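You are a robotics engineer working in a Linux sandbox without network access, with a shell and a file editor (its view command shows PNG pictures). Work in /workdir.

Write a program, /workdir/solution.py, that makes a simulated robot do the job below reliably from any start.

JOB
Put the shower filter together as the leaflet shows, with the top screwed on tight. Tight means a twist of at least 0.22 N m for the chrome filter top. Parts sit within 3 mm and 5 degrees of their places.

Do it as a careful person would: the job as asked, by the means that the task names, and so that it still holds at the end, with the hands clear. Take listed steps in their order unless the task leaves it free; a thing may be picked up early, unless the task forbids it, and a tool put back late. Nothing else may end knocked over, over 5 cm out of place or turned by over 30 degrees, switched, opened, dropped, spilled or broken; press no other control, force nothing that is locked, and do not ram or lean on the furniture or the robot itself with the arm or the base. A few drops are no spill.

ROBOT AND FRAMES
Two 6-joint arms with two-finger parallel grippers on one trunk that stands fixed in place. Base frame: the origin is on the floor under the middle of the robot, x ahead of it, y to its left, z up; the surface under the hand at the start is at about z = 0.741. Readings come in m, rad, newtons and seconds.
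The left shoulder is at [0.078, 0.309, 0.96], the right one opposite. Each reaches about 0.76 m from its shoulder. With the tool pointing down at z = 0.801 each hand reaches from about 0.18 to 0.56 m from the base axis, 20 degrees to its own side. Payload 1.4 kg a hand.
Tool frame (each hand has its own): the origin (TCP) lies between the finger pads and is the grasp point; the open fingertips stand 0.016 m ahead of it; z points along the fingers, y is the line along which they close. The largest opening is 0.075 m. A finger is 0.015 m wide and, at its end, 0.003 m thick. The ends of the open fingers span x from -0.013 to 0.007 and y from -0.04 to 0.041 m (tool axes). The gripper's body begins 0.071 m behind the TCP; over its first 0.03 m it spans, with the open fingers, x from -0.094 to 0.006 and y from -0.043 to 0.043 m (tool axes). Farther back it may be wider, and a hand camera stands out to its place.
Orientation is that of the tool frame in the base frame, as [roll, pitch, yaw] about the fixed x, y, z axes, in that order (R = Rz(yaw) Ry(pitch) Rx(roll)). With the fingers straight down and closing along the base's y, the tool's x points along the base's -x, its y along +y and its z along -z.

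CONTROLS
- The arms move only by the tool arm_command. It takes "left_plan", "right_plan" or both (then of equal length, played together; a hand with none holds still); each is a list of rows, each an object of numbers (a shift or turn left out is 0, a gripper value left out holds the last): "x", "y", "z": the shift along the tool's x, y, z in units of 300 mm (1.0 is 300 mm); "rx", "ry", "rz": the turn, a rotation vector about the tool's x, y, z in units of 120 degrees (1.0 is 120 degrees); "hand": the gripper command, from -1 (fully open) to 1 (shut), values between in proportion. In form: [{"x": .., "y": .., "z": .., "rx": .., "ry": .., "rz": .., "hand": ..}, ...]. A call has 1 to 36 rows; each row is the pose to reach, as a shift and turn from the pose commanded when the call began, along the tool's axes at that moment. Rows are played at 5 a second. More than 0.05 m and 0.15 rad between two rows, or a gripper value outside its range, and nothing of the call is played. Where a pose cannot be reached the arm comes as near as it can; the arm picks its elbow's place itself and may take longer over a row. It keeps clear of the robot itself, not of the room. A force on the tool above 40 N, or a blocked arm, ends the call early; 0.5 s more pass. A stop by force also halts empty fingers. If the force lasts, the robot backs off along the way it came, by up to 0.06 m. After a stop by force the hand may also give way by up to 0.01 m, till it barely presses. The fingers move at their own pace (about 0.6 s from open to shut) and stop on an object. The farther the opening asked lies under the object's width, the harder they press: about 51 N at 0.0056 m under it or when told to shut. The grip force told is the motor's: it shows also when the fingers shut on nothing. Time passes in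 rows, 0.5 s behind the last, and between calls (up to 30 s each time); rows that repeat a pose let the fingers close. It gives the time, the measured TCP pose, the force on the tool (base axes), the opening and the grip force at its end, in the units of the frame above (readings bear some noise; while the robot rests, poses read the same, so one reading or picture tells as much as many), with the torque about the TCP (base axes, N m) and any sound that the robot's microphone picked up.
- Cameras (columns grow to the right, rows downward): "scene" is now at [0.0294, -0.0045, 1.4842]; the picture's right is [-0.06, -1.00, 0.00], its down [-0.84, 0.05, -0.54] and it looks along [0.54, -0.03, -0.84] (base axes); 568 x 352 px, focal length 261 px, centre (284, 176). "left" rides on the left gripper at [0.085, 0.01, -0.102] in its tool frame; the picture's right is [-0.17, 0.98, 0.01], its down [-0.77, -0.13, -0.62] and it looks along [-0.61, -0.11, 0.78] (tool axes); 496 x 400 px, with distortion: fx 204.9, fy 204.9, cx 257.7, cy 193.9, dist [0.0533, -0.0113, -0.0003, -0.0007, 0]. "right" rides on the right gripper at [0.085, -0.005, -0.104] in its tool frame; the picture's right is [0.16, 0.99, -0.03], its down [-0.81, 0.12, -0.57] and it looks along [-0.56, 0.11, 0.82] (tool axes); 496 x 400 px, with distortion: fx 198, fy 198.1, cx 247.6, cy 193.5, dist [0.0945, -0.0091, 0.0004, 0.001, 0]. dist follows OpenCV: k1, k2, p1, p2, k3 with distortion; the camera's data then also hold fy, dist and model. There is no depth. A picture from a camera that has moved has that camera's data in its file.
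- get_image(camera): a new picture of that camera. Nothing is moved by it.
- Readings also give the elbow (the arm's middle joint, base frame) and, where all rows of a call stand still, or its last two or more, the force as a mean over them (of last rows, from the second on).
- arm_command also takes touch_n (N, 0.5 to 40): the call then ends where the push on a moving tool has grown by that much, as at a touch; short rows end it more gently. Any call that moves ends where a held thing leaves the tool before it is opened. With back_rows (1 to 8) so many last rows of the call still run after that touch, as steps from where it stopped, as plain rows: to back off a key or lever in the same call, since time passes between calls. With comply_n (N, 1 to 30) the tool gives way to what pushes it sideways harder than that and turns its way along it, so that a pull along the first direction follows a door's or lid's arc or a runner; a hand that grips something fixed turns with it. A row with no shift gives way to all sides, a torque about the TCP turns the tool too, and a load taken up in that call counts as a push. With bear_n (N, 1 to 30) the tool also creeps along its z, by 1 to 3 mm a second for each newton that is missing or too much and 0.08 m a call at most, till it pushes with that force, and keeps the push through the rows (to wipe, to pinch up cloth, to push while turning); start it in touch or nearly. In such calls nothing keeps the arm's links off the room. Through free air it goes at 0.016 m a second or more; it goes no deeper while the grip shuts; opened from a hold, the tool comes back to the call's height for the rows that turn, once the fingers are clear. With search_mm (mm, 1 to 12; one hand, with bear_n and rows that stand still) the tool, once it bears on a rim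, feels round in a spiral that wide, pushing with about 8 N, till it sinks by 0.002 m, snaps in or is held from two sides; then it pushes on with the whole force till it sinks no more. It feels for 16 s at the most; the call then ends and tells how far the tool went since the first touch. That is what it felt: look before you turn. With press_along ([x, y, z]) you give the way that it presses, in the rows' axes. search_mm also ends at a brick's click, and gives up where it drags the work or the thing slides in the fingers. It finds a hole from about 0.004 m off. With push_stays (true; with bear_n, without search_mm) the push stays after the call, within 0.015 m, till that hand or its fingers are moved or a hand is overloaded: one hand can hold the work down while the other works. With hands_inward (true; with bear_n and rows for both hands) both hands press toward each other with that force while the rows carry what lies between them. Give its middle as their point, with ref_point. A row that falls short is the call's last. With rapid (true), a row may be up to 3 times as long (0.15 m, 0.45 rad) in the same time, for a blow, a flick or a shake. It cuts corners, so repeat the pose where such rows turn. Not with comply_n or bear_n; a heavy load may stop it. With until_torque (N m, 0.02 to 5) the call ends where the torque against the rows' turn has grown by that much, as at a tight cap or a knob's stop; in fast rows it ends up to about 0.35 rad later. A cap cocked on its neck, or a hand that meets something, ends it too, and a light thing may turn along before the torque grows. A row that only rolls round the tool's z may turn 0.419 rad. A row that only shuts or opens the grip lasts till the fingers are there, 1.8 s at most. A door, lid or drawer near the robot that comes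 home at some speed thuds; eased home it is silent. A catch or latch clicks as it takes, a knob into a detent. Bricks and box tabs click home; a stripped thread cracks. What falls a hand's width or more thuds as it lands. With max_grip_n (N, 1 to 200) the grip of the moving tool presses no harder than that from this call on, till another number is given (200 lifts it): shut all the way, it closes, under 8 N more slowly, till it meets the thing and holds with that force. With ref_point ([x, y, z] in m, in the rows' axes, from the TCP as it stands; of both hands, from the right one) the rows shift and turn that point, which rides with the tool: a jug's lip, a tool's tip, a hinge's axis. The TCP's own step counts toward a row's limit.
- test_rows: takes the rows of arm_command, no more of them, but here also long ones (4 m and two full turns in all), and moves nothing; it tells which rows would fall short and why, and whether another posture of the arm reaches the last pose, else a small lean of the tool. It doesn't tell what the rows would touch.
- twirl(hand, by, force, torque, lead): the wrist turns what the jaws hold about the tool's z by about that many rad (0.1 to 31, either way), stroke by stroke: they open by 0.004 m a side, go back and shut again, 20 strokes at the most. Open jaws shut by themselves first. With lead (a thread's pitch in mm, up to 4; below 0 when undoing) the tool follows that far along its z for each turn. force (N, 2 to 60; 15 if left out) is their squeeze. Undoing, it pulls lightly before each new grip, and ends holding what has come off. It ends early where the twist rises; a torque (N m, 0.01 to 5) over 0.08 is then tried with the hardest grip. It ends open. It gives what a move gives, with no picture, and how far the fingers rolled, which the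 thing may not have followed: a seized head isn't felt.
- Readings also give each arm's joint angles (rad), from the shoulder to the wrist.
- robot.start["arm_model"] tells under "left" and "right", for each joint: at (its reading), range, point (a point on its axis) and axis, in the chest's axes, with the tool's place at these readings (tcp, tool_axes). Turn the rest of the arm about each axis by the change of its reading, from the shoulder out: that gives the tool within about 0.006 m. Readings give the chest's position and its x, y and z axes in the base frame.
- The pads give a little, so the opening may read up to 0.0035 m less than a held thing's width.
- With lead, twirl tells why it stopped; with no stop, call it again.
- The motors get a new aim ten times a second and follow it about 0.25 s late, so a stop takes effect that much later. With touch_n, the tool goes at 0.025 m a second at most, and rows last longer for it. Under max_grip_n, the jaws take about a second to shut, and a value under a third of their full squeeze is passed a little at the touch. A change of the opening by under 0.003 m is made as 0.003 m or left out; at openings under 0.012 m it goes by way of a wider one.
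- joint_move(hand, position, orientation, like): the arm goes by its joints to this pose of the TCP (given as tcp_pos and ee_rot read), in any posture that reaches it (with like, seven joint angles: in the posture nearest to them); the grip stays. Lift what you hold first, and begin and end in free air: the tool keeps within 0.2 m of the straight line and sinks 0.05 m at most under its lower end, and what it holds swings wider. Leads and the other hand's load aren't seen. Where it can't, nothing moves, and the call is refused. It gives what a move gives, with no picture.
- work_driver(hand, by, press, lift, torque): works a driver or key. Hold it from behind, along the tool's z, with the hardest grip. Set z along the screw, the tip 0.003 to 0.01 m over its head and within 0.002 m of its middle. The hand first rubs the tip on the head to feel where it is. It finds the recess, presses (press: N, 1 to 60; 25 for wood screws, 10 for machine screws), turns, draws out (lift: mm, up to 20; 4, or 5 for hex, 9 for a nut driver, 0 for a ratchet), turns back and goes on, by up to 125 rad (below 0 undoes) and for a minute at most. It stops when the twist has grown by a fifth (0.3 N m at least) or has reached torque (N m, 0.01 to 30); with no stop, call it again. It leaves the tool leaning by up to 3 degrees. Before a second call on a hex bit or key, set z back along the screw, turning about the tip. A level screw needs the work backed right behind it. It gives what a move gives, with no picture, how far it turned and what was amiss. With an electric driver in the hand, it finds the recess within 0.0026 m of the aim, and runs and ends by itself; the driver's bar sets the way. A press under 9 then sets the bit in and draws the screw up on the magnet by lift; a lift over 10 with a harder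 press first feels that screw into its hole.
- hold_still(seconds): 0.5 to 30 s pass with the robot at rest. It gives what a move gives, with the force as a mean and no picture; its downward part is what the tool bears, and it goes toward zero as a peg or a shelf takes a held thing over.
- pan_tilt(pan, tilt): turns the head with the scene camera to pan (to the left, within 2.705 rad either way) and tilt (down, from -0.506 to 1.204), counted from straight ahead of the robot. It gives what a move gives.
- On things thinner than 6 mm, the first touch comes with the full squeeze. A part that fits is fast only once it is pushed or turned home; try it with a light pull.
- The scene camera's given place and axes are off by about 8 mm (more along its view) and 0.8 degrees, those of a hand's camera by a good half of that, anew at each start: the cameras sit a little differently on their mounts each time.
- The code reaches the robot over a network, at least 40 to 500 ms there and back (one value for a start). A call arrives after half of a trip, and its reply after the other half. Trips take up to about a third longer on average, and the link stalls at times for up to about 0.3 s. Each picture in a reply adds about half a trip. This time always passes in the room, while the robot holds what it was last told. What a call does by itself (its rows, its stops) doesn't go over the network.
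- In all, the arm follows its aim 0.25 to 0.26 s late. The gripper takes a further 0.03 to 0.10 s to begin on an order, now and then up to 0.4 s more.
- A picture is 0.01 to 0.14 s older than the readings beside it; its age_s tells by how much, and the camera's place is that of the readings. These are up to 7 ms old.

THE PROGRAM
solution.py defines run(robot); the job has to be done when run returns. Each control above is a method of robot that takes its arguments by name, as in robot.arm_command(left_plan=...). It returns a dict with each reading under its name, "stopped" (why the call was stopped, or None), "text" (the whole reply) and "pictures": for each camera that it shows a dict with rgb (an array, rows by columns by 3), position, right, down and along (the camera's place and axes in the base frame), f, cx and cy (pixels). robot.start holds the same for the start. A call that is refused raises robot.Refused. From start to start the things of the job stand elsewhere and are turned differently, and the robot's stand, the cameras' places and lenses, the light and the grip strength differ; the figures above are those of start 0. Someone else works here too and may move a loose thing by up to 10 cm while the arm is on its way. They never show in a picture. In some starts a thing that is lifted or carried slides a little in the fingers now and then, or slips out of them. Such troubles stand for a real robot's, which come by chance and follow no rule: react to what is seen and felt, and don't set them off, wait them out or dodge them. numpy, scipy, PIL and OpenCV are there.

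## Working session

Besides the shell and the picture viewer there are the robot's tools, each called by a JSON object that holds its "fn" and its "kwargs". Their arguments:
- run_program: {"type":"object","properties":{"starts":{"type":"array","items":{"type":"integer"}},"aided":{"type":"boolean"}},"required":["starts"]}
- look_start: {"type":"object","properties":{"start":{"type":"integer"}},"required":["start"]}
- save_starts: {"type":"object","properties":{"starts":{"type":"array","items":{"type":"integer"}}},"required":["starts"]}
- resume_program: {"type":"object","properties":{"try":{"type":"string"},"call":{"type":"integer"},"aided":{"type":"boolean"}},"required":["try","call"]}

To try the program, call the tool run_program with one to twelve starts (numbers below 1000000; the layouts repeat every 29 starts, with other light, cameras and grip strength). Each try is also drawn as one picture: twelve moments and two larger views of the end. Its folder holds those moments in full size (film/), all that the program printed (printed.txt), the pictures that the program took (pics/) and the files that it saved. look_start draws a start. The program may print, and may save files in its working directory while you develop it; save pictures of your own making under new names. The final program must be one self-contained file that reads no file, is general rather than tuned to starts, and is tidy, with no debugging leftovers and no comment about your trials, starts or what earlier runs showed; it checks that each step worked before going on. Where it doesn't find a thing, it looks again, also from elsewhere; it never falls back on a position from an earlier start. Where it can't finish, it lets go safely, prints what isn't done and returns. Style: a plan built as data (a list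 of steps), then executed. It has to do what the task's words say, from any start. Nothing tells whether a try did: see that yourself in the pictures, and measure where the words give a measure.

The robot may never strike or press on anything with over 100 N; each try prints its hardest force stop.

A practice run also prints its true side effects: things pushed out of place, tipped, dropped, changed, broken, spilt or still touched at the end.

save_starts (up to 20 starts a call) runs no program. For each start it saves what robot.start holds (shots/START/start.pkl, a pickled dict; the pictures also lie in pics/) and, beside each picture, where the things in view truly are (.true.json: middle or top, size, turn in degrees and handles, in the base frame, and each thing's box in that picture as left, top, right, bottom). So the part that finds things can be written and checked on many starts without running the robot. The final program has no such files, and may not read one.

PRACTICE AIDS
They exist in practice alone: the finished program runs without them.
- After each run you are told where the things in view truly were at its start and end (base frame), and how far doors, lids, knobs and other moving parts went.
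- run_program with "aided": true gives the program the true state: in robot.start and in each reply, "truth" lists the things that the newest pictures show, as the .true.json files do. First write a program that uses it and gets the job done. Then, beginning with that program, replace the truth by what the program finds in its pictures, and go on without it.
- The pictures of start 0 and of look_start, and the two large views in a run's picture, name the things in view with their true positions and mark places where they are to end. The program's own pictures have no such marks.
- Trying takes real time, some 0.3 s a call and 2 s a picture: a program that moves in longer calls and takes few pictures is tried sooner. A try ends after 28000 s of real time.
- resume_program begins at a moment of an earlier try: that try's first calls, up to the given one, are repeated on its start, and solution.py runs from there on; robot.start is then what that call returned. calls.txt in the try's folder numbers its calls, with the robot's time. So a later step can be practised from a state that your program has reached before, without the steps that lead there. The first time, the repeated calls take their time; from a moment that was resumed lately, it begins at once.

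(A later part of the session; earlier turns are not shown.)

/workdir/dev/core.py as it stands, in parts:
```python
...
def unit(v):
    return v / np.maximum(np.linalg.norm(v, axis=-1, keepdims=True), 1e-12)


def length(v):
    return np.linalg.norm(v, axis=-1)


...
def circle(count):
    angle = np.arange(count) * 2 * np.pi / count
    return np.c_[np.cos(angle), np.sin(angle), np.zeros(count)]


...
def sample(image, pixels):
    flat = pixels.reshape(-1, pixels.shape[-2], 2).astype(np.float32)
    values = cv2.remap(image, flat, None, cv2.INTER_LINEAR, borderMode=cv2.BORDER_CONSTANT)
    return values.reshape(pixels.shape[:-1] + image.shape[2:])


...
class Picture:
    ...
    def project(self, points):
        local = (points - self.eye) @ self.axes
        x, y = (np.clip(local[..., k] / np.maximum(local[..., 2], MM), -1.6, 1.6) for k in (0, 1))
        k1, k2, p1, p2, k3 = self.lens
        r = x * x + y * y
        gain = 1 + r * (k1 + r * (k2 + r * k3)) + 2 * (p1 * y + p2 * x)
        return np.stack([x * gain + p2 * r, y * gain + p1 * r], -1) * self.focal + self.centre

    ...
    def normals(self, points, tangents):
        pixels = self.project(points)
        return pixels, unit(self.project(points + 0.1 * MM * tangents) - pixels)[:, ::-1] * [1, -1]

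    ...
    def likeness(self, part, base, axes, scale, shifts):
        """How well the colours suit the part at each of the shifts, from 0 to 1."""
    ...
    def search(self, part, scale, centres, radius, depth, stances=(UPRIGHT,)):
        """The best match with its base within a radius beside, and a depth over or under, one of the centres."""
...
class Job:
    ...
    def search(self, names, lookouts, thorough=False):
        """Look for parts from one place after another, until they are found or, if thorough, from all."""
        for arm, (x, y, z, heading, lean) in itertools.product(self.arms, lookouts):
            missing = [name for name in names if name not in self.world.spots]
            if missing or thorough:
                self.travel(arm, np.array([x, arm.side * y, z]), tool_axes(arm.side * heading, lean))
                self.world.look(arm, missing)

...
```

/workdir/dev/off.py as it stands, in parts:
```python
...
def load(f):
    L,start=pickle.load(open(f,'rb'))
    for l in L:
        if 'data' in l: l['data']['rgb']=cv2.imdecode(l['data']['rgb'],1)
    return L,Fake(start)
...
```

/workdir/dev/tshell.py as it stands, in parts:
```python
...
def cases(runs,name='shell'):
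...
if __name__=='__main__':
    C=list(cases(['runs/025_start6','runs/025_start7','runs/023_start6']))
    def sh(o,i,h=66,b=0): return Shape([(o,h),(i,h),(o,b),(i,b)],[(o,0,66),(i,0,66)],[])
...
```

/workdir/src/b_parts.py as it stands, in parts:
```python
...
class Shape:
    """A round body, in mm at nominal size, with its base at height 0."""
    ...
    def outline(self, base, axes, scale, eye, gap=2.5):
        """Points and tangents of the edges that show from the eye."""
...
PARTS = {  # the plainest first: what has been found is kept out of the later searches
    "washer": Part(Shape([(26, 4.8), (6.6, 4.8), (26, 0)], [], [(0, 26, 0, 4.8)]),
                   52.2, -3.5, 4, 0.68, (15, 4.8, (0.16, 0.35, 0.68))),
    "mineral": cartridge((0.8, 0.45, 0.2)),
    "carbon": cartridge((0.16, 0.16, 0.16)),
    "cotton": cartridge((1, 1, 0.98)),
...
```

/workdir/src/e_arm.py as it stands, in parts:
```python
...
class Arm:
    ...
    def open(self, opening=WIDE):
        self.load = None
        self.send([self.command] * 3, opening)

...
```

```bash
cd /workdir && cat > dev/t.py <<'E'
import sys;sys.path.insert(0,'dev')
from tshell import *
C=list(cases(['runs/025_start6','runs/025_start7','runs/023_start6']))
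def sh(o,i,h=66,b=0): return Shape([(o,h),(i,h),(o,b),(i,b)],[(o,0,66),(i,0,66)],[])
print(C[0][1]['T']['shell'],C[0][1]['T']['foot']['size'],C[-1][3]['scale'])
for k in [(26.5,24,66),(26.5,24,65),(26.5,24,67),(26.5,24.3,66),(26.8,24.2,66),(26.5,23.7,66),(27,24,66)]:
    part=replace(PARTS['shell'],shape=sh(*k));R=[]
    for r,l,p,f,tb in C:
        m=p.search(replace(part,tint=0),f['scale'],[f['base']],0.006,0.008);d=length(f['base']-p.eye)
        e=(m.base-tb)@unit(f['base']-p.eye)*1000 if tb is not None else np.nan
        R.append((d,m.merit*0.32,e,p.likeness(part,m.base,m.axes,f['scale'],np.zeros((1,3)))[0],p.likeness(PARTS['shell'],m.base,m.axes,f['scale'],np.zeros((1,3)))[0]))
    R=np.array(R)
    print(k,*['| sc %.2f e %s lk %.2f %.2f'%(R[q,1].mean(),np.nanpercentile(R[q,2],[10,50,90]),R[q,3].mean(),R[q,4].mean()) for a,b in((0,.17),(.17,.3),(.3,.6)) for q in [(R[:,0]>a)&(R[:,0]<b)]])
E
export OMP_NUM_THREADS=1 OPENBLAS_NUM_THREADS=1; time python3 dev/t.py
```

```text
{'name': 'clear filter shell', 'centre': [0.539, -0.159, 0.773], 'size': [0.052, 0.052, 0.065], 'yaw': -168.0, 'tilt': 0, 'foot_top_z': [0.741, 0.806]} [0.059, 0.059, 0.103] 0.9749787126193229
(26.5, 24, 66) | sc 0.33 e [-1.8  0.3  1.7] lk 0.56 0.68 | sc 0.29 e [-1.7  0.1 15.5] lk 0.62 0.62 | sc 0.24 e [-0.3 11.1 20.3] lk 0.65 0.65
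(26.5, 24, 65) | sc 0.33 e [-3.1 -0.5  1.8] lk 0.55 0.66 | sc 0.29 e [-2.8 -1.  14. ] lk 0.62 0.61 | sc 0.24 e [-3.8  8.  17.8] lk 0.65 0.65
(26.5, 24, 67) | sc 0.32 e [-2.8  1.3  2.7] lk 0.57 0.67 | sc 0.29 e [-1.1  1.4 12.5] lk 0.62 0.61 | sc 0.25 e [ 3.5 14.  24.7] lk 0.65 0.65
(26.5, 24.3, 66) | sc 0.33 e [-1.8  0.3  2. ] lk 0.58 0.67 | sc 0.29 e [-1.4  0.3 15.3] lk 0.62 0.62 | sc 0.25 e [-0.1 11.7 21.6] lk 0.65 0.65
(26.8, 24.2, 66) | sc 0.33 e [-1.   1.1  1.7] lk 0.55 0.68 | sc 0.29 e [-1.   1.1 16.6] lk 0.62 0.62 | sc 0.24 e [ 0.1 13.1 24.1] lk 0.65 0.64
(26.5, 23.7, 66) | sc 0.33 e [-2.   0.1  0.8] lk 0.55 0.67 | sc 0.29 e [-2.4 -0.1 15.3] lk 0.62 0.61 | sc 0.24 e [-1.1 10.2 23.2] lk 0.65 0.64
(27, 24, 66) | sc 0.33 e [-0.8  1.3  2.1] lk 0.56 0.68 | sc 0.28 e [-0.8  1.3 14.9] lk 0.61 0.62 | sc 0.23 e [ 1.6 14.3 27.5] lk 0.66 0.65
real	0m13.968s
user	0m13.333s
sys	0m0.632s
```

```bash
cd /workdir && cat > dev/t.py <<'E'
import sys;sys.path.insert(0,'dev')
from tshell import *
C=list(cases(['runs/025_start6','runs/025_start7','runs/023_start6','runs/023_start7']))
def sh(o,i,h=66,b=0): return Shape([(o,h),(i,h),(o,b),(i,b)],[(o,0,66),(i,0,66)],[])
part=replace(PARTS['shell'],shape=sh(26.5,24),tint=0);R=[];rng=np.random.default_rng(0)
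def steps(p,base,axes,scale,px):
    points, tangents = Shape([], [(25.25,0,66)], []).outline(base, axes, scale, p.eye, gap=5)
    w=px+1.25e-3*p.focal[0]/length(base-p.eye)
    pixels, across = p.project(points), w * p.normals(points, tangents)[1]
    return np.log((sample(p.image, pixels + across) + 10) / (sample(p.image, pixels - across) + 10))
for r,l,p,f,tb in C:
    m=p.search(part,f['scale'],[f['base']],0.006,0.008);d=length(f['base']-p.eye)
    e=(m.base-tb)@unit(f['base']-p.eye)*1000 if tb is not None else np.nan
    s=steps(p,m.base,m.axes,f['scale'],2.2)@[-1,.6,.4]
    if d<0.3 and (e>8 or l['n']%5==0): print(r,l['n'],'d%.0f sc %.2f e %.0f'%(d*1000,m.merit*.32,e),(s*100).round().astype(int))
E
export OMP_NUM_THREADS=1 OPENBLAS_NUM_THREADS=1; time python3 dev/t.py
```

```text
25_start6 30 d293 sc 0.25 e nan [ 3  4  6  6  7  6  7  6  5  4  0  0  0  6  3  1  1  1  1  0  1 -4 14 -2  0  4]
25_start6 56 d227 sc 0.23 e 17 [ 4  7 10  9  7 13 21 12 11 11 16 32 23  6 10 12 18 27 17 23  7  9  9 12 12 10]
25_start6 185 d155 sc 0.36 e nan [ 7  7  9 16 18 19 19 10 10 18 19 22 17  4  2 20 26  7 10  8  9 13 18 21 22 18]
25_start6 195 d161 sc 0.35 e nan [ 7  7  5 41 36 35 31 32 30 33 38 36 16  0  4  4 10 15  8  5 14 24 25 23 23 16]
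25_start7 51 d269 sc 0.18 e 24 [  4   5   5   8   3   7   8   8   8   6 -10   0   0   2   4   4   4   5   7   7   7   6   6   4  28  21]
25_start7 176 d246 sc 0.28 e 13 [ -1  -1   0   0   1   2   3   5  12  19  18  17   7   3   3   5   5   6   5   6   7   6   6   4 -10  -8]
25_start7 190 d245 sc 0.30 e 13 [  0  -1   0   2   2   1   3   4  19  18  17  16   6   3   3   4   4   5   6   5   6   6   7   4 -10  -9]
25_start7 200 d149 sc 0.36 e -2 [-2  5  4 28 13  8  7  7  9  9 10 12 11  4  6  6 10 12 22 21 19 16 17 26 25 22]
23_start6 30 d289 sc 0.25 e nan [ 4  3  6  7  7  6  7  7  6  4  0  0  0  6  3  2  2  2  3  2  4  1 17 -1  1  2]
23_start6 50 d270 sc 0.24 e 3 [ 4  6 10  9  9  9 13 32 25  9 10 11 10 11  9  9 17 21 17 15 13 10  4  3  5  5]
23_start6 60 d237 sc 0.25 e nan [15 17 18 19 16 -6  7 11 11  8  4 -4 -6  8 12 12 26 21 17 17  7  6  9 12  4  0]
23_start6 185 d196 sc 0.29 e nan [ 5  5  6  7  8  7  8  8  7  6  7  7 16  7  8 12  7 -1  4 23 25 19 17 21 25 16]
23_start6 200 d180 sc 0.34 e 4 [ 2  1  5  6 16 17 -3 -2 38 37 33 39 36 -1  4 10 13 15 17 18 19 26 25 26 24 10]
23_start6 206 d188 sc 0.19 e 17 [ 12   2   2   1   0   1   3   6   1  18  15  13  11   3   4   8  32  17  13   9   8   7   2   6   4 -10]
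23_start6 210 d188 sc 0.22 e 18 [ 8  8  9 15 16 11 11  9  7 -4  2  1  3 13 12 11  5  1 10  7  5  5 -6  1  0 -1]
23_start6 218 d186 sc 0.17 e 23 [ 0  2  3  2 -1  3  4 11  8 16 13 13  8  3 22 23 12 10  9  7  8  5 -1 -2  0 -9]
23_start6 220 d180 sc 0.31 e -5 [ 5  6  7  4  4  5  7  7 39 44 44 33 21  4  6  7  8  7  6 11 12 35 14 11 20 24]
23_start6 230 d173 sc 0.38 e -1 [ 5  6  4  2  2  4 10 37 33 30 26 25 18  0  2  3  4  4  5  8 12 25 11  8 18 17]
23_start6 240 d174 sc 0.36 e -2 [-5 -3  3  6  6  4  3 13 16 15 27 28 18  3  4  8 10  8  7  5  6 21 11 11 11 14]
23_start6 244 d175 sc 0.29 e 11 [-1 -1  3  3  5  3  4 14 27 24 26 23 25 -8 -7 -1  2  8 11 11 13 13  9  7  1  6]
23_start6 250 d176 sc 0.35 e -0 [ 2  2  3  3  0  2  7 25 24 22 27 23 15 -1 -1  2  2  2  5  8 17 13  6  9 15 14]
23_start6 260 d177 sc 0.40 e -1 [-1  4  5  4  1  0  1 26 14 19 24 23 17 -2  0  0  2  1  2  0  2 22 14 12 13 13]
23_start6 270 d180 sc 0.34 e -2 [ -1   4   6   6   2   3   2  16  21  19  24  18  15  -2   0   0   4   3   5   9  10  12  11 -14 -10   9]
23_start7 52 d262 sc 0.18 e 11 [  6   5   6  11   8   8  10   9   8  12 -10   0   0   6   7   7   7  11  15  17  11  10  30  13   5  -2]
real	0m5.206s
user	0m4.546s
sys	0m0.639s
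```

```bash
cd /workdir && python3 dev/show.py c=4 s=400 025_7 82 173 217 247 249 252 280 521
```

```text
Traceback (most recent call last):
  File "/workdir/dev/show.py", line 8, in <module>
    n,_,name=a.partition(':');l=L[int(n)];im=cv2.imdecode(l['data']['rgb'],1)[...,::-1];F=l.get('fits',[])
                                ~^^^^^^^^
KeyError: 280
```

View /workdir/view/a.png

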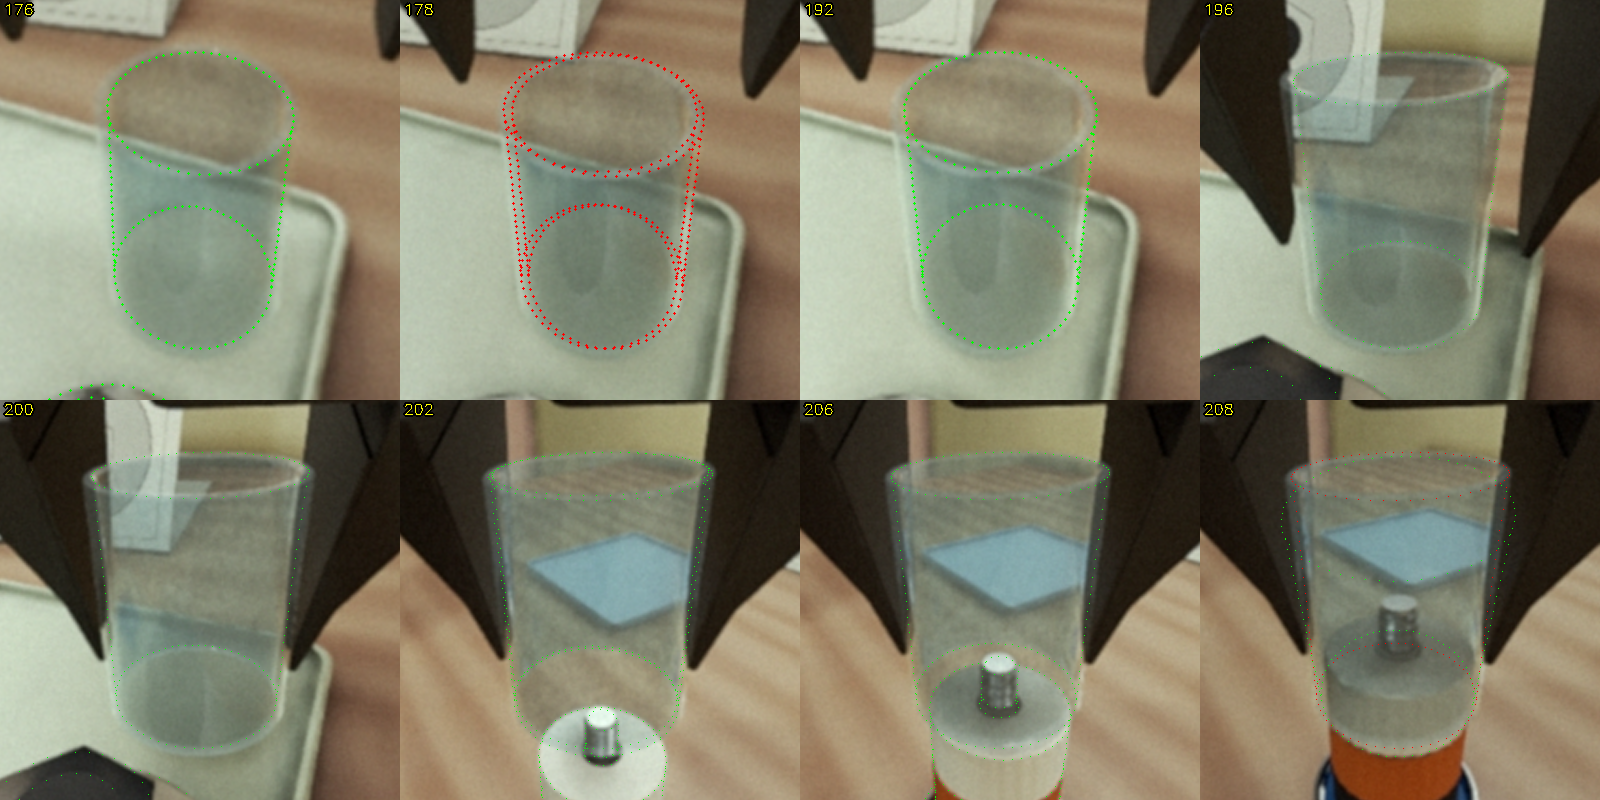

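```bash
cd /workdir && sed -i 's/l=L\[int(n)\]/l=L[min(L,key=lambda k:abs(k-int(n)))];n=str(l["n"])/' dev/show.py && python3 dev/show.py c=4 s=400 025_7 82 173 217 247 249 252 281 521
```

```text
(no output)
```

View /workdir/view/a.png

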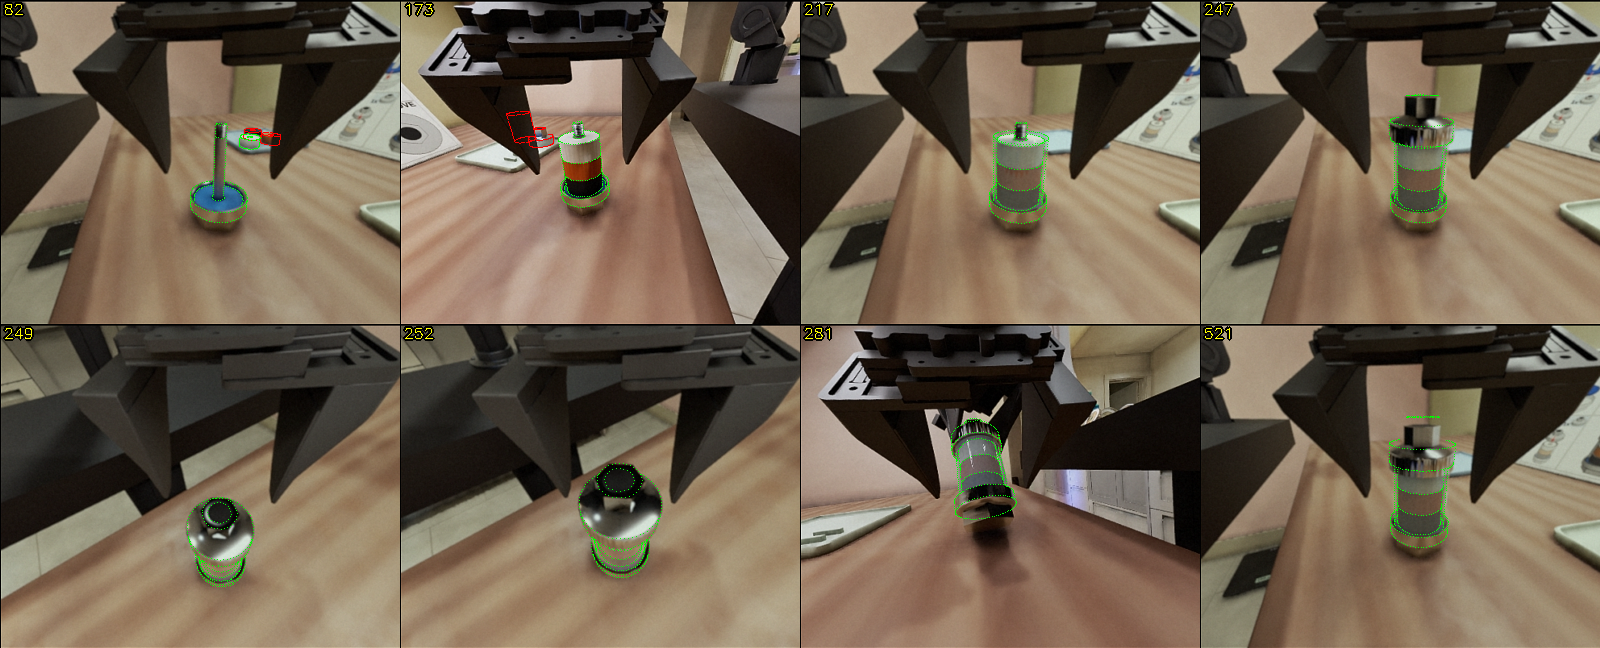

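```bash
cd /workdir && cat > dev/tlag.py <<'E'
import pickle,numpy as np,sys,cv2
np.set_printoptions(precision=1,suppress=True,linewidth=200)
im=np.full((4*230,6*260,3),255,np.uint8);row=0
for r in sys.argv[1:]:
    L=pickle.load(open(f'runs/{r}/lags.pkl','rb'))
    for h in('left','right'):
        X=[l for l in L if l[1]==h and l[0]<228];D=[];d=np.zeros(6)
        for a,b in zip(X,X[1:]):
            lag=b[2][-1]-b[3];mv=b[3]-a[3]
            D.append((lag,mv,b[4],b[3]))
        D=np.array(D)
        for j in range(6):
            o=np.array([j*260+130,row*230+115]);cv2.line(im,(o[0]-120,o[1]),(o[0]+120,o[1]),(200,200,200));cv2.line(im,(o[0],o[1]-110),(o[0],o[1]+110),(200,200,200))
            for k in(-20,20): cv2.line(im,(o[0]-120,o[1]+k*2),(o[0]+120,o[1]+k*2),(230,230,230))
            for lag,mv,lev,q in D: cv2.circle(im,(int(o[0]+np.arcsinh(mv[j]*1000/2)*17),int(o[1]-np.clip(lag[j]*2000,-110,110))),2,(255,0,0) if abs(lev[1])<0.42 else (0,0,255),-1)
        row+=1
cv2.imwrite('view/a.png',im)
E
python3 dev/tlag.py 025_start6 025_start7
```

```text
(no output)
```

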